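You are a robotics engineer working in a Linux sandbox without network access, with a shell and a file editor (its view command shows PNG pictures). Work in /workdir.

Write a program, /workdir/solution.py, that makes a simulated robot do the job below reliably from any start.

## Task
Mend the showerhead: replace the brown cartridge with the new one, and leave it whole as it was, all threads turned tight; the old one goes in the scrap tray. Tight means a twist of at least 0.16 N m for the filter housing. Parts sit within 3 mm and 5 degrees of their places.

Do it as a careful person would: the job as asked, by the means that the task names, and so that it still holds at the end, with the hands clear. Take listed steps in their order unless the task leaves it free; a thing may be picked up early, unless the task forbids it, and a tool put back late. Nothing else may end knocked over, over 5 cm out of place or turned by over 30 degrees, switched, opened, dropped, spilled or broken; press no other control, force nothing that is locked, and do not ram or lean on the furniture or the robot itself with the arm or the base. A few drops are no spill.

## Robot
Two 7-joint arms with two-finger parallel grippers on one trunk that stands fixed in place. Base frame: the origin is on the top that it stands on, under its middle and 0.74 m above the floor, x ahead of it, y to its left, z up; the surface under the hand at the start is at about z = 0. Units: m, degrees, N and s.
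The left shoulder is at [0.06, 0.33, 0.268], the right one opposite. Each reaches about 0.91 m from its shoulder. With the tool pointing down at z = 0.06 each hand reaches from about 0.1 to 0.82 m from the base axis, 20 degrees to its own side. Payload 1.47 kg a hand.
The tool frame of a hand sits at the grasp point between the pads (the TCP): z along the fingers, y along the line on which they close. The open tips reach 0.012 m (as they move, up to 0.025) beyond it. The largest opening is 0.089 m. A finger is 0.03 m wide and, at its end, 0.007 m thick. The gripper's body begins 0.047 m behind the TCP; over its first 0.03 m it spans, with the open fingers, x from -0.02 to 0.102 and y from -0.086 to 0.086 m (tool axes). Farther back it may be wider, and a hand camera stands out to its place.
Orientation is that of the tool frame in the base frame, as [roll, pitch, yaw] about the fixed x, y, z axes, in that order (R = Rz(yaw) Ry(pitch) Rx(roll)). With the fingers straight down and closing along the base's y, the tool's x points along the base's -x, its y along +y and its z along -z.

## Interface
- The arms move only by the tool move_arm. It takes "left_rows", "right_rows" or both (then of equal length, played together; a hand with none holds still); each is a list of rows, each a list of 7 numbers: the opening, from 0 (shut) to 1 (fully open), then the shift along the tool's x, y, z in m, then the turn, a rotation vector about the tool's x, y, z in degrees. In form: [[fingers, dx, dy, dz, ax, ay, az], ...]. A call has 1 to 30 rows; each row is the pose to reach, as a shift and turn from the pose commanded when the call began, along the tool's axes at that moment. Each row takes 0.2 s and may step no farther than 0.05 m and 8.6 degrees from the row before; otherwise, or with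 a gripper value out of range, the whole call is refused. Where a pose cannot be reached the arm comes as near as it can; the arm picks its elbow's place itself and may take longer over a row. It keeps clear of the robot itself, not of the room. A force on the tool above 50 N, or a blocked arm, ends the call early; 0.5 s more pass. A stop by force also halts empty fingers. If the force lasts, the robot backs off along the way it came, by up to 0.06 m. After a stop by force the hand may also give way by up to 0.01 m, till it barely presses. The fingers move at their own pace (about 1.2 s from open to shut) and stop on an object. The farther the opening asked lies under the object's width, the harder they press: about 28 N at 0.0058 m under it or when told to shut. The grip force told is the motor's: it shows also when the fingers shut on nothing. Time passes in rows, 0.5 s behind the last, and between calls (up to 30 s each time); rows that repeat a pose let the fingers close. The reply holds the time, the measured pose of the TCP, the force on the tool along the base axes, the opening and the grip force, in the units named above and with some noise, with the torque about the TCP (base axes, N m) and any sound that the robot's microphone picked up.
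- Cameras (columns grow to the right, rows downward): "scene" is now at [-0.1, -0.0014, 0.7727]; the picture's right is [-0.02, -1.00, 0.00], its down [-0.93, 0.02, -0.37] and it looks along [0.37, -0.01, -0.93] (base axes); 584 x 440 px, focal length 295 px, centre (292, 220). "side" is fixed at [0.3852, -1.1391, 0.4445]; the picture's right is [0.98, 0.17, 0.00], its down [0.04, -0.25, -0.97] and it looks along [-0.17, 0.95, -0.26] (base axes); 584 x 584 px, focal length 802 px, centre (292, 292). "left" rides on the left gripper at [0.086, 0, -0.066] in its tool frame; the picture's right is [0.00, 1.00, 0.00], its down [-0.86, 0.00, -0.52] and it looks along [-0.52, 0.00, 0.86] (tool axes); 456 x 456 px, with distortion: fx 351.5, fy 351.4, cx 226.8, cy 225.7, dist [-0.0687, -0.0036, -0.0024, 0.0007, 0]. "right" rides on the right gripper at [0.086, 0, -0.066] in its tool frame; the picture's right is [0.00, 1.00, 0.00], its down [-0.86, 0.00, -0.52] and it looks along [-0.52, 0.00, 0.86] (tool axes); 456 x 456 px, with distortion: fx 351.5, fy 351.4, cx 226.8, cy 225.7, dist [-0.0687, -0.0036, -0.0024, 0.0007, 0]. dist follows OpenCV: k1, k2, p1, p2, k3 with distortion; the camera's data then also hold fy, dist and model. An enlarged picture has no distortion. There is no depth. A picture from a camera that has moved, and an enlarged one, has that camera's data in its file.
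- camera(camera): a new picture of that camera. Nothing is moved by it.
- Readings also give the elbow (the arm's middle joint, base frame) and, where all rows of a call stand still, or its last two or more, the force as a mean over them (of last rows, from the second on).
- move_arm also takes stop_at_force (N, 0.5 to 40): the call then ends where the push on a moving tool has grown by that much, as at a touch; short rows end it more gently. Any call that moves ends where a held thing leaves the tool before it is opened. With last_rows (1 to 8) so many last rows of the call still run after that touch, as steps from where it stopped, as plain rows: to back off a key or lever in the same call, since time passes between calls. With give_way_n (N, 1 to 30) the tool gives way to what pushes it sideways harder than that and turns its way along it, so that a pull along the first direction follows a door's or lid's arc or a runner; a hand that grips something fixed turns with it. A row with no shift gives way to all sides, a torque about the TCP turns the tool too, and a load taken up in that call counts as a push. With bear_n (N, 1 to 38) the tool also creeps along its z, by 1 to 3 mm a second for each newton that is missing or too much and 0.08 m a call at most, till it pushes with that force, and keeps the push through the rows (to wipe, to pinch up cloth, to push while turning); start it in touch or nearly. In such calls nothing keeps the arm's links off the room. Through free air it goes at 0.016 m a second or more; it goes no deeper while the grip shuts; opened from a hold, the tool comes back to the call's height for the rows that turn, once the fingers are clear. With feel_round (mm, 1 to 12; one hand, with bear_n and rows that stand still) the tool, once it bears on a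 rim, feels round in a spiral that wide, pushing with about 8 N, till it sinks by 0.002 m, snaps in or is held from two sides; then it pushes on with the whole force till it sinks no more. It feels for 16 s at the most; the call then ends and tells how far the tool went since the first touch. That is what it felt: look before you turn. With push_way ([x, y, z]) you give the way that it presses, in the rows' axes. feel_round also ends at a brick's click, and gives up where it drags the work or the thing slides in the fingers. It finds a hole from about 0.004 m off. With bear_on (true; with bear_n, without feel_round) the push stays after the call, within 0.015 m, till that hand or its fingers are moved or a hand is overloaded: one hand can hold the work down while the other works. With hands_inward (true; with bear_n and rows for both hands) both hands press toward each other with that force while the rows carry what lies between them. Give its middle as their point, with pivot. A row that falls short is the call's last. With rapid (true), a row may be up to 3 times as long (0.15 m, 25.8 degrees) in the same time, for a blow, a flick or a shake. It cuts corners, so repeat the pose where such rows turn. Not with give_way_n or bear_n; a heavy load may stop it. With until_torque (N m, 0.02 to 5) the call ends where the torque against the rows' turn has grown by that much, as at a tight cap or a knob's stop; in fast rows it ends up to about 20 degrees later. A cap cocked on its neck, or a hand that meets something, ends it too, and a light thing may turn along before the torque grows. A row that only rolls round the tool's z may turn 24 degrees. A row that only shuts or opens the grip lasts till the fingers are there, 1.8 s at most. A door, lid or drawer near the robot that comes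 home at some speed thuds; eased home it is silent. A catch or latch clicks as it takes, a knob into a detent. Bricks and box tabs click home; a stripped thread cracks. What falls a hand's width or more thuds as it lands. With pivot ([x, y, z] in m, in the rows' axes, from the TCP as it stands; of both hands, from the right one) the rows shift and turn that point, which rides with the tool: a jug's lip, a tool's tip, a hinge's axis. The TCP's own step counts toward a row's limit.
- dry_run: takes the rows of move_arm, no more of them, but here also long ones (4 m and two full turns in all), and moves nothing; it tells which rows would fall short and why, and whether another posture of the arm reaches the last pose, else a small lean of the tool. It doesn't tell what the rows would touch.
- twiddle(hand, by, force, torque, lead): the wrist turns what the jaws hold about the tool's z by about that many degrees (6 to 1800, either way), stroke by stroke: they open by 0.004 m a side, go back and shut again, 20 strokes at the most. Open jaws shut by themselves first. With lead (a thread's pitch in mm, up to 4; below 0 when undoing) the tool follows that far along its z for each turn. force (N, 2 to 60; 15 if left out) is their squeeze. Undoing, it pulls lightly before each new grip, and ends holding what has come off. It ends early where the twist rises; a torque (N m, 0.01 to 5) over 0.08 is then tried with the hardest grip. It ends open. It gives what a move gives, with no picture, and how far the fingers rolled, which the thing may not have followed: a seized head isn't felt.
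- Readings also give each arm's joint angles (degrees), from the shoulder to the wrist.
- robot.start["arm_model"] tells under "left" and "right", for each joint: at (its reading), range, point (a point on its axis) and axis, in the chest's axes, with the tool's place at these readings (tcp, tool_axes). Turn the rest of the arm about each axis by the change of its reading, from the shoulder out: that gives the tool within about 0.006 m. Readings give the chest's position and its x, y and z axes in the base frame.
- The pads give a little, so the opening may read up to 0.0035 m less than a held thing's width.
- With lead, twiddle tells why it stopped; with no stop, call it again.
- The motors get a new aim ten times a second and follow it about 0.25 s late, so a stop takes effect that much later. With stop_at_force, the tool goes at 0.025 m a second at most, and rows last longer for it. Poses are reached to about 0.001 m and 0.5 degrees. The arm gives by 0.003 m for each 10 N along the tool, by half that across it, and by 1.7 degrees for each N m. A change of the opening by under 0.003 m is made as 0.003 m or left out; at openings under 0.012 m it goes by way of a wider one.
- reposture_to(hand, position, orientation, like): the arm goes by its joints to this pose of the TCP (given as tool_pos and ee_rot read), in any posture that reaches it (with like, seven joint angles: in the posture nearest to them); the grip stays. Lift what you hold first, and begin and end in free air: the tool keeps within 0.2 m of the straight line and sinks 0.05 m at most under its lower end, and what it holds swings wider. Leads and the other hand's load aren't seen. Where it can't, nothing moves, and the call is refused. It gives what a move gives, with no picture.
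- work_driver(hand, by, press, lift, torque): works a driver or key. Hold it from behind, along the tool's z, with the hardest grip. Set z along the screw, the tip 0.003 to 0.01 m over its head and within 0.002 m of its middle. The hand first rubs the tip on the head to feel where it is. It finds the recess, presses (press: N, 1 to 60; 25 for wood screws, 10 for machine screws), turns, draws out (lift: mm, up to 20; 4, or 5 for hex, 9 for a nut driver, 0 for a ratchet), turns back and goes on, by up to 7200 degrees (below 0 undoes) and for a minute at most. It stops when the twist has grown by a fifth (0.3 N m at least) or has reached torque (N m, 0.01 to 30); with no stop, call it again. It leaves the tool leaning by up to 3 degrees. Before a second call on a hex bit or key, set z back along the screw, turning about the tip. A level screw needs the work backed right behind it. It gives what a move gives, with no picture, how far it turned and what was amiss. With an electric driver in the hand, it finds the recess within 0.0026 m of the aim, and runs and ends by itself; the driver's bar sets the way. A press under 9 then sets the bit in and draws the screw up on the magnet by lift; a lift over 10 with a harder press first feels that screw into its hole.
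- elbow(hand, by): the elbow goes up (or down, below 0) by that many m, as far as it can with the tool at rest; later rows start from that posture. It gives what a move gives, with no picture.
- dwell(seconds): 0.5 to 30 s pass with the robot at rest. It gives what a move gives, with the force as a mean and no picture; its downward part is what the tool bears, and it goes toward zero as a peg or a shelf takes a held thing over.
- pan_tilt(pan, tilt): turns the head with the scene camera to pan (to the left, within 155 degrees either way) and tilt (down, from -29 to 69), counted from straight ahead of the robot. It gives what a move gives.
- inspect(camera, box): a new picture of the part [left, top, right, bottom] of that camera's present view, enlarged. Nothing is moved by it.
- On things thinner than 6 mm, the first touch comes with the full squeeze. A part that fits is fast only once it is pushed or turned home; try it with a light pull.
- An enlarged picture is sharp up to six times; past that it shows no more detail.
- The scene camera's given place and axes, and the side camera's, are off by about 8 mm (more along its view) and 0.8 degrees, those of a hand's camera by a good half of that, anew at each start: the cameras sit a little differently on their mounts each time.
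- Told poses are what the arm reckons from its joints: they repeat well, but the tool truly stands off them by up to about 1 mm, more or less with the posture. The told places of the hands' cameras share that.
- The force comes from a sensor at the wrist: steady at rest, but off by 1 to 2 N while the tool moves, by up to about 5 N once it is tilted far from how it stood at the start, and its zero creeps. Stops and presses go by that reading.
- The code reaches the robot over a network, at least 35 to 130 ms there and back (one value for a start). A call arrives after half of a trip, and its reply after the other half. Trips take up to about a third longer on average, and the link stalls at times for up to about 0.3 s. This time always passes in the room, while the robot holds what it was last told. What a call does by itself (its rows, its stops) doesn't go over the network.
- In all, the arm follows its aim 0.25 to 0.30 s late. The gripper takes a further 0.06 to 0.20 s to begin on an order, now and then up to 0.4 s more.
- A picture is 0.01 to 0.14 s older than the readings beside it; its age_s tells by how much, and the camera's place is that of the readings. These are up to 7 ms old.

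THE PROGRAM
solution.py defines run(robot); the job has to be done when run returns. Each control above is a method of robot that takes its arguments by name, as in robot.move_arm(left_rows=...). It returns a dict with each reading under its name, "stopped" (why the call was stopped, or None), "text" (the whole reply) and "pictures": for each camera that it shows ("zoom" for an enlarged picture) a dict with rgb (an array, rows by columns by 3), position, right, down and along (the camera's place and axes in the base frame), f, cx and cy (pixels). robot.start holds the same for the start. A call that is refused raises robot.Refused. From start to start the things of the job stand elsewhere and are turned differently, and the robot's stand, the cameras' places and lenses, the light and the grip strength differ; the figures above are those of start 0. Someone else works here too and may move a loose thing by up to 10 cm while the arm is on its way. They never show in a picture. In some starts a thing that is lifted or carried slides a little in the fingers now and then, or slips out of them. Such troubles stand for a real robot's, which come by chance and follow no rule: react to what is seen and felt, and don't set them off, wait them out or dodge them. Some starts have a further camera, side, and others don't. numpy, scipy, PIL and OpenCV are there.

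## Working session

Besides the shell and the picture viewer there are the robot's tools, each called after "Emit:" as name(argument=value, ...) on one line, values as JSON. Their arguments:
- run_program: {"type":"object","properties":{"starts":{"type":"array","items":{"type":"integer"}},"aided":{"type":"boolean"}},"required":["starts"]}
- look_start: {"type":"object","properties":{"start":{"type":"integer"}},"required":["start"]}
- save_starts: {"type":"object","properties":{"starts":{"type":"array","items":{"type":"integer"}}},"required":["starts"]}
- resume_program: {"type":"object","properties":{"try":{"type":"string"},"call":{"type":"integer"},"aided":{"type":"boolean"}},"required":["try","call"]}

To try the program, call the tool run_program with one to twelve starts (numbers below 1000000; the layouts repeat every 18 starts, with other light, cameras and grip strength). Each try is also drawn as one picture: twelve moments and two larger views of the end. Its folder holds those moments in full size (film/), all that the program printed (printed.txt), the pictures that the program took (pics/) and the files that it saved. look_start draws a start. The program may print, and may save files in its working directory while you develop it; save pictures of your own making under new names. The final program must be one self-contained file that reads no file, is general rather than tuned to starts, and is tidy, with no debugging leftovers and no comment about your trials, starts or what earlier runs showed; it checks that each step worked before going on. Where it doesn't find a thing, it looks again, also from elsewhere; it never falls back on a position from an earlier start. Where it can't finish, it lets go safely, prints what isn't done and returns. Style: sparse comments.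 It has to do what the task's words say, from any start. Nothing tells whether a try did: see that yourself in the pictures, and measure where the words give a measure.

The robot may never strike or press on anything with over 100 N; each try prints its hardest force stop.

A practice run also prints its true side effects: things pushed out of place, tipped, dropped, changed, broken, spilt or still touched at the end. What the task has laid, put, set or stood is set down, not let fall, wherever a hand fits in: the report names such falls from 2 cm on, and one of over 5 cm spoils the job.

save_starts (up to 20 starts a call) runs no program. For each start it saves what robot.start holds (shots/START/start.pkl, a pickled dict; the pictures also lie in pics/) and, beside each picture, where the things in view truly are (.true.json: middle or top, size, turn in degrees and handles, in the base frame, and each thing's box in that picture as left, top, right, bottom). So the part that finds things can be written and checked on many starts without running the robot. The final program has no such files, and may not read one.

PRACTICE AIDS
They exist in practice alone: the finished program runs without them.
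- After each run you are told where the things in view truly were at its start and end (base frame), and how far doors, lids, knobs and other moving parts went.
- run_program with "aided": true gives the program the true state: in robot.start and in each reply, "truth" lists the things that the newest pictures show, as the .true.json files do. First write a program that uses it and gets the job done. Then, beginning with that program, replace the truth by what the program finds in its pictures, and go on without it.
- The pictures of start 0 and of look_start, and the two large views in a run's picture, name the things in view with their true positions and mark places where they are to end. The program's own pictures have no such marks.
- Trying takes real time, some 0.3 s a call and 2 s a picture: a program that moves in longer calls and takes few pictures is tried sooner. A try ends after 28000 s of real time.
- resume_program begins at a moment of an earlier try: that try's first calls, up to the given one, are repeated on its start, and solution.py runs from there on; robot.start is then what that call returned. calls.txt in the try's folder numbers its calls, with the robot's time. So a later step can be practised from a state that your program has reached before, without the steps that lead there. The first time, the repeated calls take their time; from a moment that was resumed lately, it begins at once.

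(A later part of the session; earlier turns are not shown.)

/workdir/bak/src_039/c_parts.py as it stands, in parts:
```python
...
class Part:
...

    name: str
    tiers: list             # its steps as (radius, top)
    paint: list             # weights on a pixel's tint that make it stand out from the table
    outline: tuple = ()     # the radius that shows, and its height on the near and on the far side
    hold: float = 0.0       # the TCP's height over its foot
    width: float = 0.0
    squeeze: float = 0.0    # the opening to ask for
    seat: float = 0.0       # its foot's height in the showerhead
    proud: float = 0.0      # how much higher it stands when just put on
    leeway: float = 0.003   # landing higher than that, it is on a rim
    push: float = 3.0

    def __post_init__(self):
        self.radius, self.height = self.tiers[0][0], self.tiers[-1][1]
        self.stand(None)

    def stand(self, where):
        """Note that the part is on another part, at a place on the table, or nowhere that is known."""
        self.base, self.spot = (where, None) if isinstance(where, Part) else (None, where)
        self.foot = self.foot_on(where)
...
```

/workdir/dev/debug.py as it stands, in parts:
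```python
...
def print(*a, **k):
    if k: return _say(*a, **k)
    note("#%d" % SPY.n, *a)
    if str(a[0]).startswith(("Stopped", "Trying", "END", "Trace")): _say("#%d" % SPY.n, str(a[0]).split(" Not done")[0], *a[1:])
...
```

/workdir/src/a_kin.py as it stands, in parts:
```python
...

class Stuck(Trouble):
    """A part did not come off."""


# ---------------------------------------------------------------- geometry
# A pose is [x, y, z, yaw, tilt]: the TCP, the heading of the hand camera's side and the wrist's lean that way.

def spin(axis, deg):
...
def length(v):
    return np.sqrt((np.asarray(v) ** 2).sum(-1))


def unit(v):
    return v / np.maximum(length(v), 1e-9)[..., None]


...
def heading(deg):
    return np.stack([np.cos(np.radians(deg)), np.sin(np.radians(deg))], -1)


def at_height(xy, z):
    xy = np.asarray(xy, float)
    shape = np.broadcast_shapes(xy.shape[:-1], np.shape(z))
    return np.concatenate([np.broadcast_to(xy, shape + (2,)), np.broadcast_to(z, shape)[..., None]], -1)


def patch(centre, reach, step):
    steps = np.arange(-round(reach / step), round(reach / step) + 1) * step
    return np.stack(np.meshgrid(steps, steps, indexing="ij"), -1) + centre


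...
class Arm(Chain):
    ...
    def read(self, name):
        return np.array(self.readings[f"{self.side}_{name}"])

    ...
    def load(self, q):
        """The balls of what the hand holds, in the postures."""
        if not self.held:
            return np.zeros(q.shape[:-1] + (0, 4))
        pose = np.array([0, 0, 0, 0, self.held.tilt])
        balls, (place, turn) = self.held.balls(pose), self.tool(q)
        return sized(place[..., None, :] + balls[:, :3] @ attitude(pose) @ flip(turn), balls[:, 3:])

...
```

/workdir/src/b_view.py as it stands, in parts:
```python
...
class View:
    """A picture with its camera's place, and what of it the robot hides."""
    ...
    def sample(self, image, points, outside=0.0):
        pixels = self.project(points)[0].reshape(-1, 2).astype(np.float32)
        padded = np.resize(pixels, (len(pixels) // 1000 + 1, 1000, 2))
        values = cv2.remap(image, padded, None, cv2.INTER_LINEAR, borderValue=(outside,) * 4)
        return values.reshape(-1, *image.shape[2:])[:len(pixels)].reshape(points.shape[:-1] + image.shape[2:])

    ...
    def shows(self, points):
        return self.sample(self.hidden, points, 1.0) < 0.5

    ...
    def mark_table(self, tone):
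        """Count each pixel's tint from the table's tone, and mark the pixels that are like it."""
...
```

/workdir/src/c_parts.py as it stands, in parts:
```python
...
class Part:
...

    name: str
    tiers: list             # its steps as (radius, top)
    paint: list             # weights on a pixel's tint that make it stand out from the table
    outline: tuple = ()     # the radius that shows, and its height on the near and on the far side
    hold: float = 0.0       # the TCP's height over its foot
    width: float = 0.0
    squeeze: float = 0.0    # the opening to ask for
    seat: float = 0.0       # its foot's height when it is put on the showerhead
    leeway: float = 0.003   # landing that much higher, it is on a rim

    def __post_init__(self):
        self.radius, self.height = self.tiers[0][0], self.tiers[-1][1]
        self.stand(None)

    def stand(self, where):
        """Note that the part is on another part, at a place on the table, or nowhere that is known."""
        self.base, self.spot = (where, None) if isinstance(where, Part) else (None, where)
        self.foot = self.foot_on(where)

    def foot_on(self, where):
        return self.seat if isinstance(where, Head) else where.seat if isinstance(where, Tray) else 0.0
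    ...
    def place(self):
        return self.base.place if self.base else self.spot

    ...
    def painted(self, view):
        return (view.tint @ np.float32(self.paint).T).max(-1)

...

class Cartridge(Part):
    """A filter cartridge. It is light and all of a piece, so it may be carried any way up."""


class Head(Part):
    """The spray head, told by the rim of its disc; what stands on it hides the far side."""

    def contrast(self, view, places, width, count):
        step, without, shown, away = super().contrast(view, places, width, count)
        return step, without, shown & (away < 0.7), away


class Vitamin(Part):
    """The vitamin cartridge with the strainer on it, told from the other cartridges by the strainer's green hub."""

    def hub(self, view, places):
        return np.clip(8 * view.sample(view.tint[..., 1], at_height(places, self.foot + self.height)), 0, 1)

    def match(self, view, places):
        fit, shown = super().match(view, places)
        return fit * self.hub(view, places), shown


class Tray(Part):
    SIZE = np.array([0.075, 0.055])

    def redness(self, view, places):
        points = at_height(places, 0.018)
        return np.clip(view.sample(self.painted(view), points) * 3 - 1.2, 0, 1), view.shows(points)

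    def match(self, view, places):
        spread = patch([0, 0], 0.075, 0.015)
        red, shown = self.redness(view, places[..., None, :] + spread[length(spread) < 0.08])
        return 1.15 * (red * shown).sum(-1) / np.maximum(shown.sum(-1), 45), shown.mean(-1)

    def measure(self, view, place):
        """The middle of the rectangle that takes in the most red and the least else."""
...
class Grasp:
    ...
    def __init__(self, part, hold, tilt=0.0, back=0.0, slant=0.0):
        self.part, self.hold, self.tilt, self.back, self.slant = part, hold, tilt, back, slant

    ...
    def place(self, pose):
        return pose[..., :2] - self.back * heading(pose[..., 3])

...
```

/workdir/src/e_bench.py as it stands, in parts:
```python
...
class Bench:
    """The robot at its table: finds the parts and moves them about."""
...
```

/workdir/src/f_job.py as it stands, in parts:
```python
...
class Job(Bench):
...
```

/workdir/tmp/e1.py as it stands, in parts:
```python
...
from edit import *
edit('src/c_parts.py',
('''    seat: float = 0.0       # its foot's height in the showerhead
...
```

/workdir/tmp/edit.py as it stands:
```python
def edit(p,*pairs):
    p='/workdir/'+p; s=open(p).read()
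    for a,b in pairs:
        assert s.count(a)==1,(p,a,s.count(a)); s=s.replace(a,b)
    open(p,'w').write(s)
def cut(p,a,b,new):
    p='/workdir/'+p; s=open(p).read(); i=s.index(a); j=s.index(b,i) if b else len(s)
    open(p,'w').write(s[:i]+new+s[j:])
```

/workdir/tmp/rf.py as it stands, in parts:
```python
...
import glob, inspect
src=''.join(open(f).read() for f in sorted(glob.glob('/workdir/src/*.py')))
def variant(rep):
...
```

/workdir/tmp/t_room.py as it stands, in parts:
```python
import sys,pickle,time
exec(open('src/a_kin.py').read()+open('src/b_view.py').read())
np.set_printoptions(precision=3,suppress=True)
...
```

```bash
cd /workdir; for s in 60 39; do echo == $s; sed -n '/PULL 0/,$p' runs/041_start$s/log.txt | grep -v -E "route (left|right) [0-9]" | cut -c1-200 | awk '!/PULL|BACK/ || NR<26' | head -95; done
```

```text
== 60
PULL 0 0.0865 0.085 [-0.1  0.5 -3.3]
PULL 1 0.0885 0.0869 [ 0.2 -0.5 -4.1]
PULL 2 0.0905 0.0892 [ 0.  -0.3 -4.2]
PULL 3 0.0925 0.0914 [ 0.2 -0.5 -3.8]
PULL 4 0.0945 0.0934 [ 0.1 -0.6 -3.9]
PULL 5 0.0965 0.0952 [ 0.  -0.3 -4.1]
PULL 6 0.0985 0.098 [ 0.2 -0.5 -4.4]
PULL 7 0.1005 0.0999 [ 0.  -0.1 -4.4]
PULL 8 0.1025 0.102 [-0.1 -0.1 -4.2]
PULL 9 0.1045 0.104 [ 0.  -0.1 -4.4]
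PULL 10 0.1065 0.1061 [-0.1 -0.3 -4.2]
PULL 11 0.1085 0.1083 [ 0.1 -0.2 -4.3]
BACK 0 0.1065 0.1082 [ 0.1 -1.1  2. ]
BACK 1 0.1045 0.1066 [ 0.3 -0.5  2.5]
#244 transfer brown cartridge ('right', 'scrap tray', 'tilt', 15.0, 'swing', 'ease 0.030', array([-156., -156.]), array([0.165, 0.19 ])) 0.5s
#252 begin right [  0.1276   0.1003   0.1896 -84.0257  14.9   ] dq 0.0 ease 0.031 None
#253 locate scrap tray right [0.125  0.1055] err [ 0.  -0.5] z 0.240 None
     held brown cartridge back,side,z [ -4.7  -0.1 -34.6] tilt 1
#261 land right brown cartridge z 0.0645 d 1.3 [-0.1  1.   3.1]
#266 locate brown cartridge right [0.1256 0.1035] err [ 0.6 -0.5] z 0.240 0
#266 transfer new cartridge ('left', array([ 0.22, -0.29]), 'tilt', 15, '', 'ease 0.011', array([20., 20., 20., 22., 24., 24., 24.]), array([0.19  , 0.0435, 0.0585, 0.0585, 0.0585, 0.0435, 0.19  ])) 4
#280 begin left [ 0.2215 -0.3455  0.1901 19.4739 15.1   ] dq 2.0 ease 0.011 None
#281 locate new cartridge left [ 0.1842 -0.3604] err [ 1.2 -0.4] z 0.226 0
#285 locate new cartridge left [ 0.1832 -0.3606] err [ 0.2 -0.6] z 0.119 0
#289 transfer new cartridge ('left', array([ 0.22, -0.29]), 'tilt', 15, '', 'ease 0.013', array([19., 19., 22., 24., 24., 24.]), array([0.0435, 0.0585, 0.0585, 0.0585, 0.0435, 0.19  ])) 3.7s
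#302 land left new cartridge z 0.0435 d 0.4 [-0.3  0.7  3.7]
NEW {'name': 'new cartridge', 'centre': [0.22, -0.289, 0.027], 'size': [0.042, 0.042, 0.054], 'yaw': -88.0, 'tilt': 0, 'foot_top_z': [0.0, 0.054]}
#310 locate new cartridge left [ 0.2214 -0.2899] err [ 1.4 -0.9] z 0.225 0
#310 transfer new cartridge ('left', 'spray head', 'tilt', 0, '', 'ease 0.033', array([60., 60., 60., 54., 48., 48., 48.]), array([0.19 , 0.042, 0.113, 0.113, 0.113, 0.078, 0.19 ])) 3.7s
#316 begin left [ 0.2215 -0.2895  0.1896 60.     -0.    ] dq 0.0 ease 0.033 None
#317 locate new cartridge left [ 0.2224 -0.2889] err [2.4 0.1] z 0.248 0
#321 locate new cartridge left [ 0.2218 -0.2899] err [ 1.8 -0.9] z 0.141 0
#326 transfer new cartridge ('left', 'spray head', 'tilt', 0, '', 'ease 0.033', array([60., 60., 54., 48., 48., 48.]), array([0.042, 0.113, 0.113, 0.113, 0.078, 0.19 ])) 0.1s
  #328 move_arm ['stopped in row 4 (left hand): the held thing left the tool; the commanded pose is now the measured one']
#328 SLIP left new cartridge hand [ 0.2211 -0.2901  0.1132 59.9997 -0.1   ] gap 0.0156 t 477.6
      left [('new cartridge', [0.224, -0.291, 0.027], 0, None)]
      scene [('new cartridge', [0.224, -0.291, 0.027], 0, None), ('strainer', [0.279, -0.17, 0.026], 0, None)]
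#330 Trying again: the new cartridge slipped out of the fingers.
#334 transfer new cartridge ('left', 'spray head', 'tilt', 0, '', 'ease 0.033', array([60., 60., 60., 54., 48., 48., 48.]), array([0.19 , 0.042, 0.113, 0.113, 0.113, 0.078, 0.19 ])) 3.7s
#338 begin left [ 0.2211 -0.2905  0.1888 59.9997 -0.2   ] dq 1.0 ease 0.033 None
#339 locate new cartridge left [ 0.2253 -0.2903] err [1.3 0.7] z 0.247 0
#343 locate new cartridge left [ 0.2251 -0.2911] err [ 1.1 -0.1] z 0.140 0
#348 transfer new cartridge ('left', 'spray head', 'tilt', 0, '', 'ease 0.034', array([60., 60., 54., 48., 48., 48.]), array([0.042, 0.113, 0.113, 0.113, 0.078, 0.19 ])) 0.1s
#355 locate spray head left [ 0.1836 -0.1114] err [ 1.6 -0.4] z 0.171 0
     held new cartridge back,side,z [  0.2   0.4 -14.8] tilt 0
#362 land left new cartridge z 0.0780 d 16.7 [-0.3 -1.4  2.4]
#367 land left new cartridge z 0.0780 d 18.5 [0.3 1.5 3.1]
#372 land left new cartridge z 0.0780 d 16.6 [-0.7 -1.8  2.6]
#381 land left new cartridge z 0.0780 d 19.5 [ 0.8 -0.5  2.9]
#387 land left new cartridge z 0.0780 d 12.5 [2.2 0.6 3.2]
#393 land left new cartridge z 0.0780 d 12.4 [-0.3 -1.4  2.2]
#400 land left new cartridge z 0.0780 d 12.4 [-0.3  1.1  3.1]
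#405 land left new cartridge z 0.0780 d 12.6 [-0.4  1.7  2.6]
#410 land left new cartridge z 0.0780 d 12.5 [-0.6  2.   2.8]
#416 land left new cartridge z 0.0780 d 12.7 [0.4 1.  3.2]
#421 land left new cartridge z 0.0780 d 12.6 [-0.6  2.   2.8]
#423 transfer new cartridge ('left', array([0.28, 0.01]), 'tilt', 0, '', 'ease 0.017', array([48., 48., 36., 24., 24., 24.]), array([0.1128, 0.113 , 0.113 , 0.113 , 0.042 , 0.19  ])) 0.0s
#433 land left new cartridge z 0.0420 d 48.5 [-0.7  0.6  3.3]
#434 transfer new cartridge ('left', array([0.28, 0.22]), 'tilt', 0, 'swing', 'ease 0.022', array([24., 24.]), array([0.1128, 0.19  ])) 0.3s
  #436 reposture_to ['heard: thud']
#440 REFUSED reposture_to it found no way there; nothing moved left L [5.6, -25.7, 18.8, 140.2, -73.7, -2.8, 62.0] R [50.7, -29.8, -71.1, 102.2, 147.6, -69.1, 13.0] like [-15.9, -25.3, 25.9, 142.6, -1
#441 REFUSED reposture_to it found no way there; nothing moved left L [5.6, -25.7, 18.8, 140.2, -73.7, -2.8, 62.0] R [50.7, -29.8, -71.1, 102.2, 147.6, -69.1, 13.0] like [-10.2, -22.9, 24.8, 132.3, -1
#447 begin left [  0.2801   0.2203   0.1902 -95.9     -0.    ] dq 1.0 ease 0.022 None
#462 land left new cartridge z 0.0420 d -0.4 [-1.1  0.1  3.9]
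NEW {'name': 'new cartridge', 'centre': [0.279, 0.22, 0.027], 'size': [0.042, 0.042, 0.054], 'yaw': 118.0, 'tilt': 0, 'foot_top_z': [0.0, 0.054]}
#468 locate new cartridge left [0.2785 0.2207] err [-0.5  0.7] z 0.248 0
#468 transfer new cartridge ('left', 'spray head', 'tilt', 0, '', 'ease 0.010', array([192., 192., 192., 180., 168., 168., 168.]), array([0.19 , 0.042, 0.163, 0.163, 0.163, 0.078, 0.19 ])) 5.4s
#474 begin left [   0.2791    0.2201    0.1909 -167.7997   -0.1   ] dq 1.0 ease 0.010 None
#475 locate new cartridge left [0.2789 0.2209] err [-0.1  0.9] z 0.249 0
#479 locate new cartridge left [0.2793 0.2211] err [0.3 1.1] z 0.140 0
#484 transfer new cartridge ('left', 'spray head', 'tilt', 0, '', 'ease 0.011', array([-168., -168., -216., -264., -264., -264.]), array([0.042, 0.213, 0.213, 0.213, 0.078, 0.19 ])) 0.3s
  #492 move_arm ['heard: thud', 'stopped in row 9 (left hand): the held thing left the tool; the commanded pose is now the measured one']
#492 SLIP left new cartridge hand [   0.1835   -0.1109    0.2131 -263.9002    0.1   ] gap 0.0075 t 669.3
      left [('new cartridge', [0.165, -0.069, 0.021], 90, None), ('strainer', [0.279, -0.17, 0.026], 0, None)]
      scene [('new cartridge', [0.165, -0.069, 0.021], 90, None), ('strainer', [0.279, -0.17, 0.026], 0, None)]
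#494 Trying again: the new cartridge slipped out of the fingers.
#498 transfer new cartridge ('left', 'spray head', 'tilt', 0, '', 'ease 0.020', array([96., 96., 96., 96., 96., 96., 96.]), array([0.19 , 0.042, 0.113, 0.113, 0.113, 0.078, 0.19 ])) 0.8s
#501 begin left [   0.1836   -0.1109    0.19   -264.4005    0.3   ] dq 4.0 ease 0.020 None
#502 locate new cartridge left None err None z 0.248 90
#509 locate new cartridge left None err None z 0.500 90
#513 locate new cartridge left [ 0.2703 -0.1757] err [ 105.3 -106.7] z 0.408 90
#513 transfer new cartridge ('left', 'spray head', 'tilt', 0, '', 'ease 0.026', array([300., 300., 300., 294., 288., 288., 288.]), array([0.19 , 0.042, 0.113, 0.113, 0.113, 0.078, 0.19 ])) 0.7s
#519 begin left [  0.2704  -0.1755   0.1896 -60.0002  -0.1   ] dq 0.0 ease 0.026 None
#520 locate new cartridge left [ 0.2771 -0.1695] err [ 112.1 -100.5] z 0.248 90
#522 locate new cartridge left [ 0.2763 -0.1787] err [ 111.3 -109.7] z 0.140 90
#525 transfer new cartridge ('left', 'spray head', 'tilt', 0, '', 'ease 0.022', array([-60., -60., -66., -72., -72., -72.]), array([0.042, 0.113, 0.113, 0.113, 0.078, 0.19 ])) 0.1s
#534 locate spray head left None err None z 0.170 0
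     held new cartridge back,side,z [-46.6  -5.1 -91.1] tilt 90
#541 locate spray head right [0.3484 0.003 ] err [-1.6  1. ] z 0.519 0
     held new cartridge back,side,z [-46.5  -5.  -91.2] tilt 90
#541 transfer new cartridge ('left', 'spray head', 'tilt', 0, '', 'ease 0.010', array([-72., -72., -24.,  24.,  24.,  24.]), array([0.1121, 0.113 , 0.113 , 0.113 , 0.078 , 0.19  ])) 0.1s
  #547 move_arm ['stopped in row 6 (left hand): the held thing left the tool; the commanded pose is now the measured one']
#547 SLIP left new cartridge hand [ 0.3493  0.0035  0.1136 24.3    -0.    ] gap 0.0237 t 733.3
      left [('new cartridge', [0.165, -0.069, 0.021], 90, None), ('strainer', [0.354, 0.003, 0.036], 131, None)]
      scene [('new cartridge', [0.165, -0.069, 0.021], 90, None), ('strainer', [0.354, 0.003, 0.036], 131, None)]
== 39
PULL 0 0.0865 0.0851 [ 0.  -0.3 -3.9]
PULL 1 0.0885 0.0869 [-0.7  1.2 -4.5]
PULL 2 0.0905 0.0891 [-0.3  0.3 -4.1]
PULL 3 0.0925 0.0911 [ 0.   0.  -4.1]
PULL 4 0.0945 0.093 [-0.2  0.4 -4.4]
PULL 5 0.0965 0.0953 [ 0.3  0.3 -4.2]
PULL 6 0.0985 0.0971 [-0.1  1.  -4.7]
PULL 7 0.1005 0.0996 [-0.1  0.3 -4.3]
PULL 8 0.1025 0.1016 [ 0.3  0.2 -4.1]
PULL 9 0.1045 0.1033 [-0.2  0.8 -4.9]
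PULL 10 0.1065 0.1054 [ 0.1  0.4 -4.5]
PULL 11 0.1085 0.1075 [ 0.2  0.2 -4.2]
BACK 0 0.1065 0.1075 [-0.2  3.8  0.6]
BACK 1 0.1045 0.107 [-0.4  3.7  2.9]
#237 transfer brown cartridge ('left', 'scrap tray', 'tilt', 15.0, '', 'ease 0.010', array([-156., -156., -126.,  -96.,  -96.,  -96.]), array([0.1645, 0.1315, 0.1315, 0.1315, 0.0645, 0.19  ])) 0.1s
#249 locate scrap tray left [0.212 0.051] err [1. 0.] z 0.177 None
     held brown cartridge back,side,z [ -7.7   0.3 -33.6] tilt 0
#254 land left brown cartridge z 0.0645 d 0.4 [-0.2 -1.1  3.3]
#259 locate brown cartridge left [0.2118 0.0498] err [ 0.8 -3.2] z 0.235 0
#259 transfer new cartridge ('right', 'spray head', 'tilt', 0, '', 'ease 0.009', array([ 96.,  96.,  96., 144., 192., 192., 192.]), array([0.19 , 0.042, 0.163, 0.163, 0.163, 0.078, 0.19 ])) 1.2s
#273 begin right [   0.2532   -0.4101    0.1898 -263.9995   -0.1   ] dq 5.0 ease 0.009 None
#274 locate new cartridge right [ 0.2538 -0.4008] err [-0.2  2.2] z 0.253 0
#277 locate new cartridge right [ 0.2542 -0.4024] err [0.2 0.6] z 0.145 0
#280 transfer new cartridge ('right', 'spray head', 'tilt', 0, '', 'ease 0.011', array([-264., -264., -204., -144., -144., -144.]), array([0.042, 0.163, 0.163, 0.163, 0.078, 0.19 ])) 0.2s
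#287 locate spray head right [ 0.1094 -0.1538] err [-0.6 -1.8] z 0.226 0
     held new cartridge back,side,z [ -0.8  -0.2 -14.9] tilt 0
#294 land right new cartridge z 0.0780 d 12.8 [-1.7  1.3  3.2]
#300 land right new cartridge z 0.0780 d 12.0 [ 0.1 -0.5  3.6]
#304   twist 0.08 yaw -143.7 [-0.2 -0.5  0.5]
#306 land right new cartridge z 0.0780 d 12.0 [ 0.1 -1.   3.9]
#312 land right new cartridge z 0.0780 d 11.2 [-0.1 -0.6  3.5]
#318 land right new cartridge z 0.0780 d 10.8 [ 0.  -0.9  3.6]
#324 land right new cartridge z 0.0780 d 10.3 [0.  0.6 3.2]
#329 land right new cartridge z 0.0780 d 10.3 [ 0.  -1.4  3.4]
#334 land right new cartridge z 0.0780 d 10.4 [-0.2 -0.7  3. ]
#339 land right new cartridge z 0.0780 d 10.0 [ 0.5 -1.1  3.2]
#344 land right new cartridge z 0.0780 d 10.4 [-0.2 -1.1  3. ]
#349 land right new cartridge z 0.0780 d 10.1 [-0.2 -0.6  3.2]
#351 transfer new cartridge ('right', array([ 0.25, -0.44]), 'tilt', 0, '', 'ease 0.011', array([-144., -144., -192., -240., -240., -240.]), array([0.1629, 0.163 , 0.163 , 0.163 , 0.042 , 0.19  ])) 1.
#368 land right new cartridge z 0.0420 d 100.0 [0.5 0.5 2.2]
#369 transfer new cartridge ('right', array([ 0.25, -0.5 ]), 'tilt', 0, '', 'ease 0.018', array([-240., -240., -240., -240., -240., -240.]), array([0.1632, 0.057 , 0.057 , 0.057 , 0.042 , 0.19  ])) 0.
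#382 land right new cartridge z 0.0420 d 15.3 [-0.5 -0.8  2.5]
NEW {'name': 'new cartridge', 'centre': [0.252, -0.5, 0.031], 'size': [0.042, 0.042, 0.054], 'yaw': 150.0, 'tilt': 18, 'foot_top_z': [-0.003, 0.066]}
#388 locate new cartridge right [ 0.2557 -0.4983] err [3.7 1.7] z 0.252 18
#388 transfer new cartridge ('right', 'spray head', 'tilt', 0, '', 'ease 0.011', array([144., 144., 144., 216., 288., 288., 288.]), array([0.19 , 0.042, 0.163, 0.163, 0.163, 0.078, 0.19 ])) 1.5s
#392 begin right [   0.2557   -0.4984    0.1898 -216.3007    0.1   ] dq 3.0 ease 0.011 None
#393 locate new cartridge right [ 0.2543 -0.5001] err [ 2.3 -0.1] z 0.253 18
#396 locate new cartridge right [ 0.2531 -0.5025] err [ 1.1 -2.5] z 0.146 18
#401 transfer new cartridge ('right', 'spray head', 'tilt', 0, '', 'ease 0.010', array([-216., -216., -144.,  -72.,  -72.,  -72.]), array([0.042, 0.163, 0.163, 0.163, 0.078, 0.19 ])) 0.2s
#412 locate spray head right [ 0.0824 -0.0656] err [-93.6 456.4] z 0.227 0
     held new cartridge back,side,z [  1.5   0.5 -18.1] tilt 16
#412 transfer new cartridge ('right', 'spray head', 'tilt', 0, 'swing', 'ease 0.010', array([-72., -72.]), array([0.1631, 0.19  ])) 0.4s
#419 begin right [  0.0821  -0.0654   0.19   -59.7     -0.    ] dq 2.0 ease 0.010 None
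#420 locate spray head right None err None z 0.253 0
     held new cartridge back,side,z [  1.8  -0.  -18. ] tilt 15
#425 locate spray head left None err None z 0.480 0
     held new cartridge back,side,z [  1.7  -0.1 -17.8] tilt 15
#431 locate spray head left None err None z 0.388 0
     held new cartridge back,side,z [  1.6  -0.2 -17.8] tilt 15
#434 locate spray head left None err None z 0.467 0
     held new cartridge back,side,z [  1.8  -0.1 -17.8] tilt 15
#442 locate spray head left None err None z 0.346 0
     held new cartridge back,side,z [  1.6  -0.2 -17.8] tilt 15
#444 locate spray head left None err None z 0.363 0
     held new cartridge back,side,z [  1.8  -0.5 -17.8] tilt 16
#447 locate spray head left None err None z 0.447 0
     held new cartridge back,side,z [  1.9  -0.4 -17.7] tilt 16
#450 locate spray head left [0.2316 0.0348] err [ 55.6 556.8] z 0.439 0
     held new cartridge back,side,z [  1.5  -0.3 -17.7] tilt 16
#450 transfer new cartridge None 87.5s
#450 transfer new cartridge ('right', array([ 0.1 , -0.14]), 'tilt', 0, 'swing', 'ease 0.011', array([-60.]), array([0.19])) 1.0s
#457 begin right [ 0.1001 -0.1406  0.1902 48.2002  0.1   ] dq 5.0 ease 0.011 None
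#483 land right new cartridge z 0.0420 d -1042.0 [-0.3 -0.7  7.7]
#485 transfer new cartridge ('right', array([ 0.13, -0.08]), 'tilt', 0, 'swing', 'ease 0.023', array([48.]), array([0.1902])) 1.0s
#490 begin right [ 0.1301 -0.0806  0.1892 84.0007 -0.2   ] dq 4.0 ease 0.023 None
#496 land right new cartridge z 0.0420 d 7.0 [-0.5 -1.   3.7]
NEW {'name': 'new cartridge', 'centre': [0.13, -0.072, 0.027], 'size': [0.042, 0.042, 0.054], 'yaw': 95.0, 'tilt': 0, 'foot_top_z': [0.0, 0.054]}
#520 locate new cartridge right [ 0.1303 -0.0704] err [0.3 1.6] z 0.253 0
#520 transfer new cartridge None 238.8s
#520 Trying again: no hand can get at the new cartridge.
#524 transfer new cartridge None 243.8s
#524 Trying again: no hand can get at the new cartridge.
#528 transfer new cartridge None 246.5s
#528 Trying again: no hand can get at the new cartridge.
#532 transfer new cartridge None 252.6s
#532 Trying again: no hand can get at the new cartridge.
#536 transfer new cartridge None 252.2s
#536 Trying again: no hand can get at the new cartridge.
#540 transfer new cartridge None 252.1s
#540 Stopped: no hand can get at the new cartridge. Not done: put in the new cartridge; press the new cartridge home; put back the vitamin cartridge and the strainer; put on the filter housing; screw 
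peak MB 272 cpu 1625
```

View /workdir/runs/041_start60/film.png

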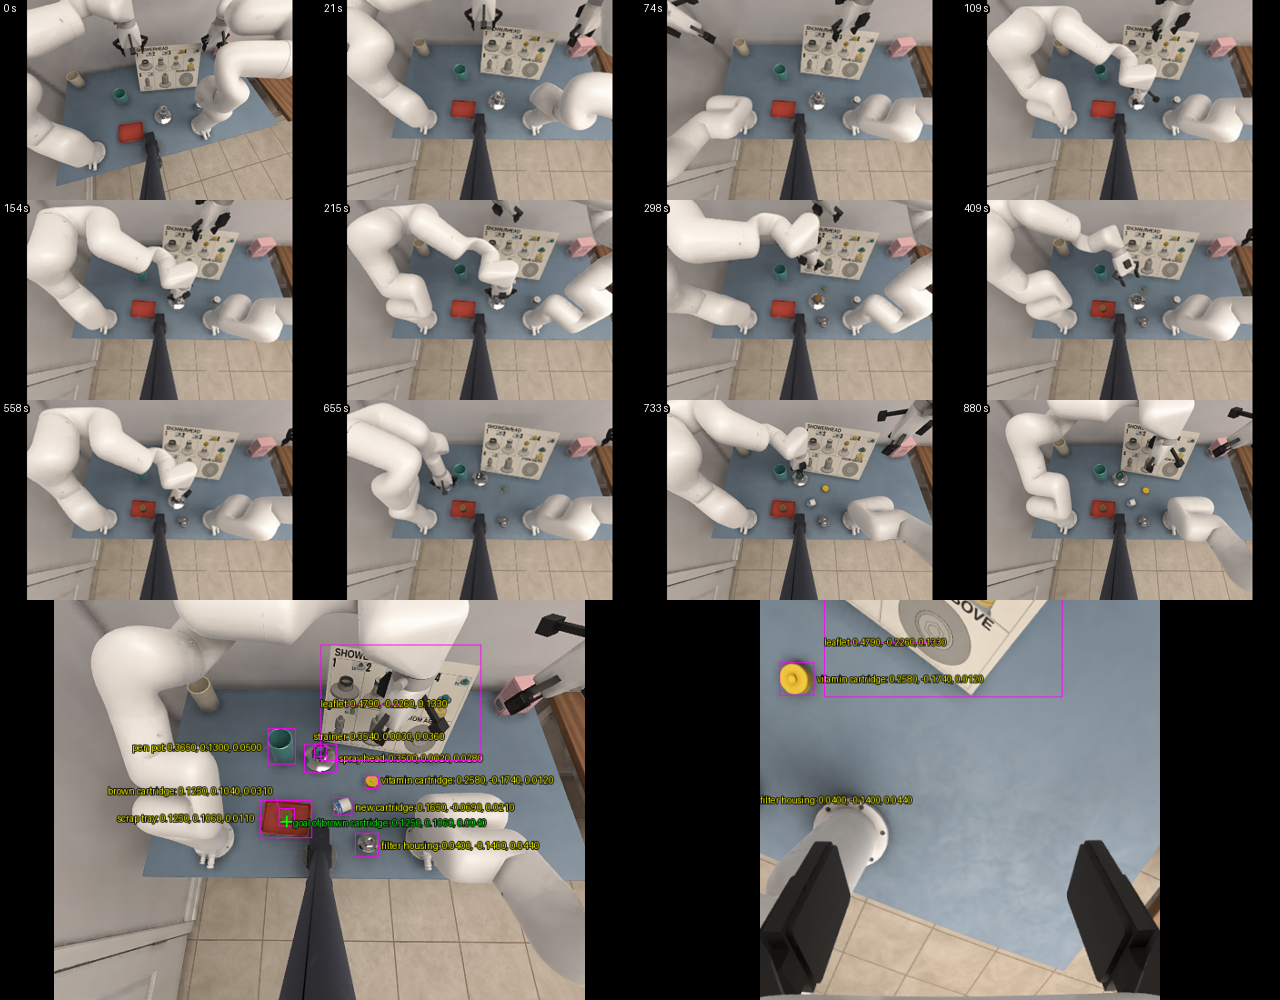

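```bash
cd /workdir && cat dev/looks.py; grep -E "locate (vitamin|filter)" runs/041_start60/log.txt; python dev/looks.py 041_start60:502,509,513,520,522 041_start39:412,450
```

```text
import pickle,sys,cv2,numpy as np
def show(items,cols=4,size=400):
    ims=[]
    for run,n in items:
        for l in pickle.load(open(f'/workdir/runs/{run}/looks.pkl','rb')):
            if l['n']==n:
                im=cv2.cvtColor(l['rgb'],cv2.COLOR_RGB2BGR).copy(); name,K,pl,ax=l['cam']
                h=np.unpackbits(l['hidden'])[:im.shape[0]*im.shape[1]].reshape(im.shape[:2])
                cs,_=cv2.findContours(h,cv2.RETR_LIST,cv2.CHAIN_APPROX_NONE); cv2.drawContours(im,cs,-1,(255,255,0),1)
                if l['place'] is not None:
                    p=K@ax@(np.array([*l['place'],l['foot']])-pl); cv2.drawMarker(im,(int(p[0]/p[2]),int(p[1]/p[2])),(0,255,0) if l['found'] else (0,0,255))
                im=cv2.resize(im,(size,size)); cv2.putText(im,f"{run[4:]} #{n} {l['name']}",(4,14),0,0.5,(0,255,255),1); ims.append(im); break
    while len(ims)%cols: ims.append(0*ims[0])
    cv2.imwrite('/workdir/tmp/v.png',np.vstack([np.hstack(ims[i:i+cols]) for i in range(0,len(ims),cols)]))
if __name__=='__main__':
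    items=[]
    for a in sys.argv[1:]:
        r,ns=a.split(':'); items+=[(r,int(n)) for n in ns.split(',')]
    show(items,min(4,len(items)))
#150 locate filter housing left [ 0.0407 -0.1404] err [ 0.7 -0.4] z 0.248 0
#186 locate vitamin cartridge left [ 0.2792 -0.1696] err [0.2 0.4] z 0.248 0
```

View /workdir/tmp/v.png

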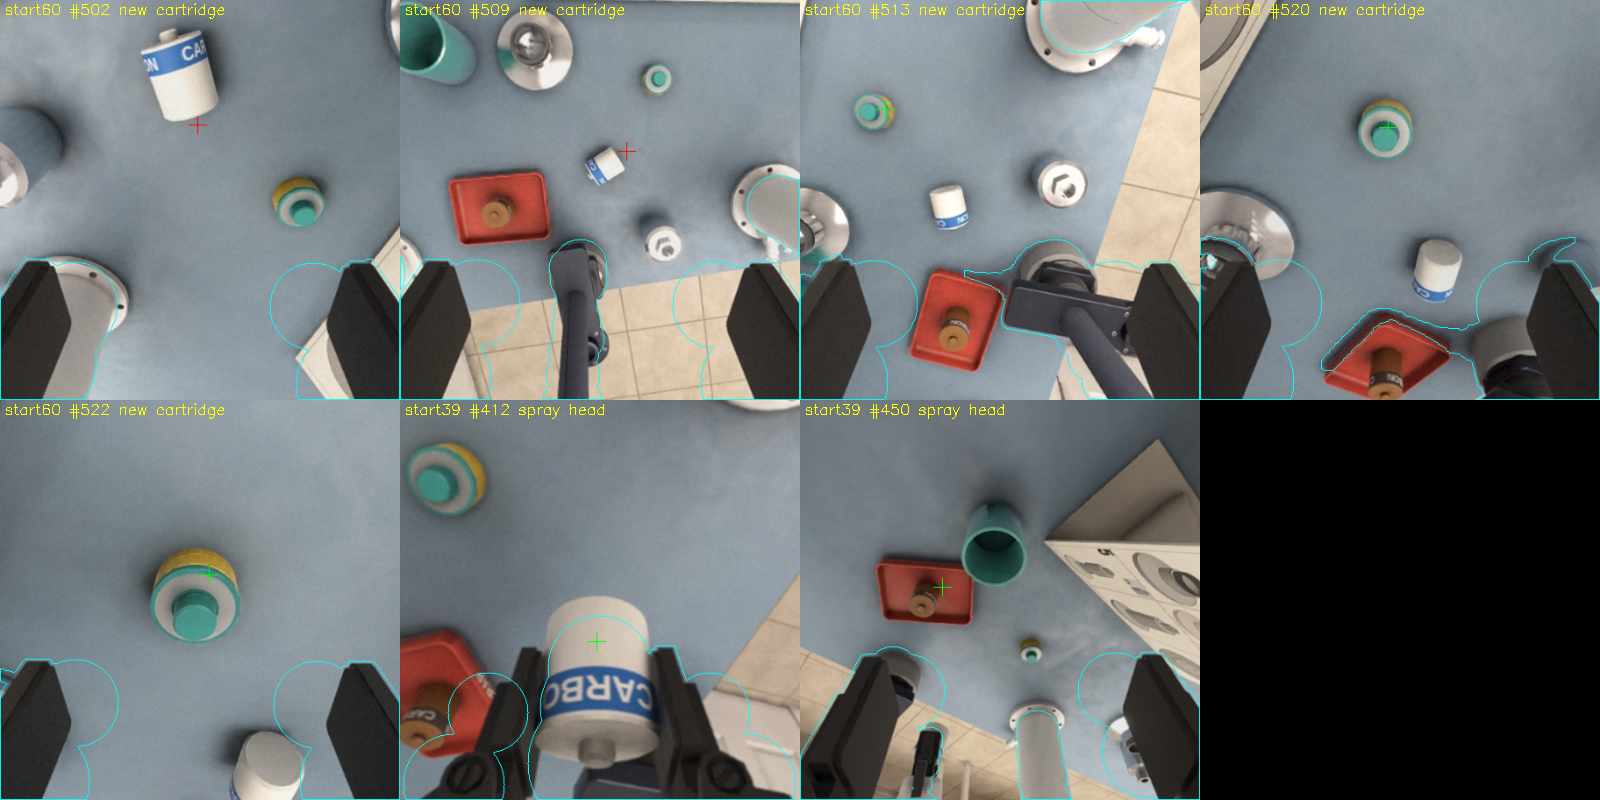

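```bash
cd /workdir && cp bak/src_039/* src/ && cat > tmp/e2.py <<'EOF'
import sys; sys.path.insert(0,'/workdir/tmp')
from edit import *
edit('src/a_kin.py',
('''class Stuck(Trouble):
    """A part did not come off."""
''','''class Stuck(Trouble):
    """A part did not come off."""


class Missed(Trouble):
    """The fingers did not close on the part."""
'''))
edit('src/c_parts.py',
('''    seat: float = 0.0       # its foot's height in the showerhead
    proud: float = 0.0      # how much higher it stands when just put on
    leeway: float = 0.003   # landing higher than that, it is on a rim
    push: float = 3.0
''','''    seat: float = 0.0       # its foot's height when it is put on the showerhead
    leeway: float = 0.003   # landing that much higher, it is on a rim
    push: float = 3.0
    fell: object = None     # where it slipped out of the fingers, till it is taken again
    lie: object = None      # the heading of its top end while it lies on its side
'''),
('''class Cartridge(Part):
    """A filter cartridge. It is light and all of a piece, so it may be carried any way up."""
''','''class Cartridge(Part):
    """A filter cartridge with a band near its top. It may be carried any way up, and stood up after a fall."""

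    LIES = [None, *range(0, 360, 10)]
    SIZE = np.array([0.021, 0.021, 0.024])
    EDGE = np.array([(*heading(a), np.sign(180 - a)) for a in range(15, 360, 30)] + [(1, 0, 0), (-1, 0, 0)])
    SKIN = at_height(heading(np.arange(30, 151, 30)), 0)

    def likeness(self, view, places, lie, width):
        """Like match, for a cartridge that stands or lies. The frame runs across it, toward the camera and along it."""
        axis = np.array([0, 0, 1]) if lie is None else at_height(heading(lie), 0)
        middle = at_height(places, self.SIZE[2 if lie is None else 0])
        ray = unit(middle - view.place)
        lean = (ray @ axis)[..., None]
        toward, along = unit(lean * axis - ray), np.sign(lean) * axis
        frame, middle = np.stack([np.cross(along, toward), toward, along], -2), middle[..., None, :]
        inner, outer = (middle + (self.EDGE * (self.SIZE + d)) @ frame for d in (-width, width))
        body, band = (middle + (self.SKIN * self.SIZE) @ frame + offset * axis for offset in (0.001, 0.0135))
        paint, shown = self.painted(view), view.shows(inner) & view.shows(outer)
        filled = np.maximum(paint, 1 - view.table)
        edge = (np.clip(1.5 * (view.sample(filled, inner) - view.sample(filled, outer)), 0, 1) * shown).sum(-1)
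        stripe = np.clip(2 * (view.sample(paint, body) - view.sample(paint, band)), -1, 1).mean(-1)
        return edge / np.maximum(shown.sum(-1), 7) * stripe, shown.mean(-1)

    def match(self, view, places):
        if self.fell is None:
            return super().match(view, places)
        return np.max([self.likeness(view, places, lie, 0.005) for lie in self.LIES[::3]], 0)

    def measure(self, view, place):
        if self.fell is not None:
            places = patch(place, 0.012, 0.001).reshape(-1, 2)
            fits = np.array([self.likeness(view, places, lie, 0.002)[0] for lie in self.LIES])
            self.lie, place = self.LIES[fits.max(1).argmax()], places[fits.max(0).argmax()]
        return super().measure(view, place) if self.lie is None else place
'''))
EOF
python tmp/e2.py; cat dev/relook.py; cat > tmp/tints.py <<'EOF'
import sys,pickle,numpy as np,cv2
exec(open('/workdir/src/a_kin.py').read()+open('/workdir/src/b_view.py').read()+open('/workdir/src/c_parts.py').read())
np.set_printoptions(precision=2,suppress=True,linewidth=170)
def view_of(l):
    name,K,pl,ax=l['cam']
    v=View(name,dict(f=K[0,0],fy=K[1,1],cx=K[0,2],cy=K[1,2],position=pl,right=ax[0],down=ax[1],along=ax[2],rgb=l['rgb']))
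    v.hidden=np.float32(np.unpackbits(l['hidden'])[:v.hidden.size].reshape(v.hidden.shape)); v.mark_table(l['tone']); return v
if __name__=='__main__':
  for run in ['041_start60','037_start41','037_start45','037_start52']:
    for l in pickle.load(open(f'/workdir/runs/{run}/looks.pkl','rb')):
        if l['name'] in('new cartridge','brown cartridge') and l['found']:
            t=[t for t in l['truth'] if t['name']==l['name']][0]
            if t['tilt']: continue
            v=view_of(l); c=np.array(t['centre']); d=unit(v.place[:2]-c[:2])
            if length(v.place[:2]-c[:2])/(v.place[2]-0.04)<0.6: continue
            zs=np.arange(0.002,0.048,0.003)
            s=np.mean([v.sample(v.tint,at_height(c[:2]+0.021*(spin(2,a)[:2,:2]@d),c[2]-0.027+zs)) for a in (-40,-20,0,20,40)],0)
            print(run,l['n'],l['name'],'top',v.sample(v.tint,np.array([[c[0]+0.012,c[1],c[2]+0.021]]))[0]); print(s.T)
EOF
python tmp/tints.py | head -48
```

```text
"""re-run locate on saved looks: python dev/relook.py 'glob' [part name]"""
from load import *
import glob
g=globals(); source(g)
class Bare(Job):
    def __init__(s):
        orig=Bench.__init__; Bench.__init__=lambda self,r,parts:setattr(self,'parts',parts); Job.__init__(s,None); Bench.__init__=orig
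        s.room=type('R',(),dict(top=np.ones(GRID.shape[:2],bool)))
def view_of(l):
    name,K,pl,ax=l['cam']; v=View(name,dict(f=K[0,0],fy=K[1,1],cx=K[0,2],cy=K[1,2],position=pl,right=ax[0],down=ax[1],along=ax[2],rgb=l['rgb']))
    v.hidden=np.float32(np.unpackbits(l['hidden'])[:v.hidden.size].reshape(v.hidden.shape)); v.mark_table(l['tone']); return v
def true_of(l,name):
    for t in l['truth'] or []:
        if t['name']==name and ('centre' in t or name=='scrap tray'): return np.array(t.get('centre') or t['top']),t
    return None,None
if __name__=='__main__':
    rng=np.random.default_rng(0)
    for f in sorted(glob.glob(f'/workdir/runs/{sys.argv[1]}/looks.pkl')):
        out=[]
        for l in pickle.load(open(f,'rb')):
            for name in ([sys.argv[2]] if len(sys.argv)>2 else [l['name']]):
                if len(sys.argv)<4 and name!=l['name']: continue
                c,t=true_of(l,name)
                if c is None or l['tone'] is None: continue
                b=Bare(); part=[p for p in b.parts if p.name==name][0]
                if name not in('spray head','scrap tray') and c[2]>part.height*0.6: continue
                v=view_of(l)
                if not v.shows(at_height(c[:2],part.height)) and name!='spray head': continue
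                for p in b.parts: p.stand(None)
                near=c[:2]+rng.normal(0,0.003,2); part.stand(near); ok=b.locate(part,[v],near=near)
                e=(part.place-c[:2])*1000
                out.append('#%d z%.2f %s'%(l['n'],v.place[2],'%.1f'%length(e) if ok else 'MISS'))
        print(f.split('/')[-2],'; '.join(out)[:1500])
041_start60 281 new cartridge top [-0.27 -0.    0.24]
[[-0.16 -0.17 -0.18 -0.17 -0.17 -0.17 -0.18 -0.18 -0.14  0.04  0.44  0.49  0.49  0.44  0.01 -0.19]
 [-0.   -0.    0.    0.    0.    0.   -0.    0.   -0.01 -0.05 -0.05 -0.04 -0.04 -0.05 -0.04 -0.01]
 [-0.62 -0.5  -0.43 -0.39 -0.36 -0.34 -0.32 -0.3  -0.3  -0.46 -0.79 -0.76 -0.75 -0.76 -0.3   0.11]]
041_start60 285 new cartridge top [-0.27  0.    0.24]
[[-0.17 -0.19 -0.2  -0.19 -0.2  -0.2  -0.2  -0.2  -0.2  -0.16  0.63  0.63  0.65  0.76  0.51 -0.22]
 [-0.    0.    0.   -0.    0.01  0.    0.    0.   -0.   -0.01 -0.01  0.02  0.02  0.04 -0.02 -0.  ]
 [-0.7  -0.54 -0.47 -0.42 -0.39 -0.37 -0.35 -0.33 -0.31 -0.31 -0.91 -0.86 -0.87 -0.92 -0.78  0.04]]
041_start60 321 new cartridge top [-0.23  0.    0.27]
[[-0.14 -0.17 -0.19 -0.2  -0.19 -0.19 -0.2  -0.19 -0.18 -0.04  0.3   0.22  0.22  0.32  0.19 -0.1 ]
 [ 0.    0.01  0.01  0.01  0.    0.01  0.01  0.01  0.01 -0.02 -0.03 -0.04 -0.02 -0.03 -0.04 -0.02]
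 [-0.68 -0.52 -0.41 -0.33 -0.29 -0.27 -0.26 -0.22 -0.21 -0.32 -0.57 -0.49 -0.45 -0.55 -0.42 -0.11]]
041_start60 343 new cartridge top [-0.23  0.01  0.26]
[[-0.15 -0.18 -0.19 -0.19 -0.2  -0.2  -0.2  -0.2  -0.2  -0.08  0.44  0.38  0.24  0.25  0.23 -0.19]
 [ 0.    0.01  0.    0.01  0.01  0.    0.01  0.01  0.01 -0.02 -0.02 -0.02 -0.02 -0.03 -0.04 -0.01]
 [-0.67 -0.5  -0.4  -0.34 -0.3  -0.26 -0.24 -0.22 -0.2  -0.27 -0.71 -0.61 -0.47 -0.49 -0.49 -0.03]]
041_start60 479 new cartridge top [-0.28 -0.    0.45]
[[-0.08 -0.18 -0.23 -0.24 -0.25 -0.25 -0.25 -0.25 -0.25 -0.24 -0.07  0.37  0.47  0.45  0.61  0.05]
 [ 0.01 -0.   -0.01 -0.01 -0.01 -0.   -0.01 -0.   -0.   -0.01 -0.04 -0.01  0.02  0.03  0.03 -0.04]
 [-0.13  0.05  0.19  0.25  0.28  0.31  0.33  0.35  0.36  0.38  0.24 -0.07 -0.11 -0.04 -0.18  0.25]]
037_start41 400 new cartridge top [-0.28  0.    0.37]
[[-0.03 -0.14 -0.21 -0.23 -0.23 -0.23 -0.23 -0.23 -0.23 -0.22 -0.12  0.37  0.48  0.54  0.63  0.03]
 [-0.01 -0.01 -0.01 -0.01 -0.01 -0.01 -0.01 -0.01 -0.01 -0.01 -0.04 -0.07 -0.03 -0.02 -0.01 -0.06]
 [-0.33 -0.22 -0.1  -0.05 -0.    0.04  0.07  0.09  0.12  0.14  0.08 -0.35 -0.35 -0.36 -0.42  0.07]]
037_start45 268 new cartridge top [-0.27 -0.    0.38]
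[[-0.14 -0.17 -0.19 -0.19 -0.19 -0.19 -0.19 -0.19 -0.19 -0.14  0.15  0.21  0.06  0.08  0.14 -0.2 ]
 [-0.01 -0.02 -0.02 -0.01  0.   -0.   -0.    0.    0.   -0.02 -0.07 -0.07 -0.06 -0.07 -0.09 -0.02]
 [-0.86 -0.69 -0.61 -0.54 -0.49 -0.46 -0.44 -0.42 -0.4  -0.41 -0.73 -0.73 -0.6  -0.6  -0.7  -0.15]]
037_start45 282 new cartridge top [-0.24  0.    0.44]
[[-0.14 -0.19 -0.21 -0.2  -0.21 -0.21 -0.21 -0.21 -0.21 -0.18  0.03  0.18  0.17  0.26  0.33 -0.17]
 [ 0.01  0.   -0.   -0.   -0.01  0.01  0.01  0.   -0.   -0.01 -0.06 -0.07 -0.07 -0.05 -0.08 -0.03]
 [-0.85 -0.68 -0.59 -0.52 -0.48 -0.45 -0.42 -0.4  -0.38 -0.38 -0.61 -0.71 -0.67 -0.7  -0.8  -0.16]]
037_start52 283 new cartridge top [-0.28 -0.    0.39]
[[-0.13 -0.2  -0.23 -0.24 -0.25 -0.24 -0.25 -0.25 -0.25 -0.21  0.05  0.21  0.14  0.24  0.23 -0.07]
 [-0.02 -0.02 -0.01 -0.01 -0.01 -0.02 -0.02 -0.02 -0.02 -0.03 -0.05 -0.07 -0.07 -0.06 -0.06 -0.05]
 [-0.56 -0.33 -0.2  -0.12 -0.07 -0.04 -0.02 -0.    0.02  0.01 -0.2  -0.3  -0.22 -0.31 -0.29  0.06]]
```

```bash
cd /workdir && cat > dev/lying.py <<'EOF'
"""the fallen-cartridge matcher on saved pictures: python dev/lying.py 'glob' ..."""
import sys,pickle,glob,numpy as np,cv2
exec(''.join(open(f).read() for f in sorted(glob.glob('/workdir/src/*.py'))))
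np.set_printoptions(precision=1,suppress=True,linewidth=170)
def view_of(l):
    name,K,pl,ax=l['cam']
    v=View(name,dict(f=K[0,0],fy=K[1,1],cx=K[0,2],cy=K[1,2],position=pl,right=ax[0],down=ax[1],along=ax[2],rgb=l['rgb']))
    v.hidden=np.float32(np.unpackbits(l['hidden'])[:v.hidden.size].reshape(v.hidden.shape)); v.mark_table(l['tone']); return v
def parts():
    b=Job.__new__(Job); orig=Bench.__init__; Bench.__init__=lambda self,r,parts:setattr(self,'parts',parts); Job.__init__(b,None); Bench.__init__=orig
    return {p.name:p for p in b.parts}
def cases(pattern):
    for d in sorted(glob.glob('/workdir/runs/'+pattern)):
        for f in glob.glob(d+'/fell*.pkl'):
            x=pickle.load(open(f,'rb'))
            for i,l in enumerate(x['views']): yield d[14:]+'/f%s.%d'%(f[-5],i),l,list(x['truths'].values())
        for f in glob.glob(d+'/looks.pkl'):
            for l in pickle.load(open(f,'rb')): yield d[14:]+'#%d'%l['n'],l,l['truth'] or []
if __name__=='__main__':
    up=[];ims=[]
    for pattern in sys.argv[1:]:
        for tag,l,truth in cases(pattern):
            if l['tone'] is None: continue
            for t in truth:
                if t['name'] not in('new cartridge','brown cartridge') or 'centre' not in t or t['centre'][2]>0.028 or t['centre'][2]<0: continue
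                c=np.array(t['centre']); name,K,pl,ax=l['cam']; p=K@ax@(c-pl)
                if p[2]<0.08 or not(25<p[0]/p[2]<430 and 25<p[1]/p[2]<430): continue
                v=view_of(l)
                if not v.shows(at_height(c[:2]+patch([0,0],.02,.02),0.024)).all(): continue
                part=parts()[t['name']]; part.stand(None); part.fell=c[:2]
                places=patch(c[:2]+0.0017,0.024,0.004).reshape(-1,2); fit,shown=part.match(v,places)
                pos=part.measure(v,places[fit.argmax()]); slope=np.degrees(np.arctan2(length(pl[:2]-c[:2]),pl[2]-c[2]))
                line='%s %s z%.2f slope %d fit %.2f lie %s err %s'%(tag,t['name'][:3],pl[2],slope,fit.max(),part.lie,1000*(pos-c[:2]))
                if t['tilt']>45 or part.lie is not None:
                    print('LYING' if t['tilt']>45 else 'WRONG',line)
                    if (t['tilt']>45)!=(part.lie is not None) or fit.max()<0.6:
                        u,w=(p[:2]/p[2]).astype(int); r=int(K[0,0]*0.05/p[2]); im=cv2.copyMakeBorder(v.rgb[...,::-1].copy(),300,300,300,300,0)
                        im=cv2.resize(im[w+300-r:w+300+r,u+300-r:u+300+r],(200,200)); cv2.putText(im,tag,(2,12),0,0.4,(0,255,255),1); ims.append(im)
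                else: up.append((fit.max(),1000*length(pos-c[:2]),slope))
    up=np.array(up)
    for lo,hi in((0,10),(10,20),(20,35),(35,90)):
        s=up[(up[:,2]>=lo)&(up[:,2]<hi)]
        if len(s): print('upright slope',lo,hi,len(s),'fit',np.percentile(100*s[:,0],[0,10,50]),'err',np.percentile(s[:,1],[50,90,100]))
    ims=ims[:32]
    if ims:
        while len(ims)%8: ims.append(0*ims[0])
        cv2.imwrite('/workdir/tmp/v.png',np.vstack([np.hstack(ims[i:i+8]) for i in range(0,len(ims),8)]))
EOF
time python dev/lying.py 039_start60 041_start60 '037_start4*' | tail -60
```

```text
Traceback (most recent call last):
  File "/workdir/dev/lying.py", line 30, in <module>
    part=parts()[t['name']]; part.stand(None); part.fell=c[:2]
         ~~~~~^^
  File "/workdir/dev/lying.py", line 10, in parts
    b=Job.__new__(Job); orig=Bench.__init__; Bench.__init__=lambda self,r,parts:setattr(self,'parts',parts); Job.__init__(b,None); Bench.__init__=orig
                                                                                                             ~~~~~~~~~~~~^^^^^^^^
  File "<string>", line 1471, in __init__
TypeError: Part.__init__() got an unexpected keyword argument 'proud'

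real	0m0.673s
user	0m0.791s
sys	0m0.088s
```

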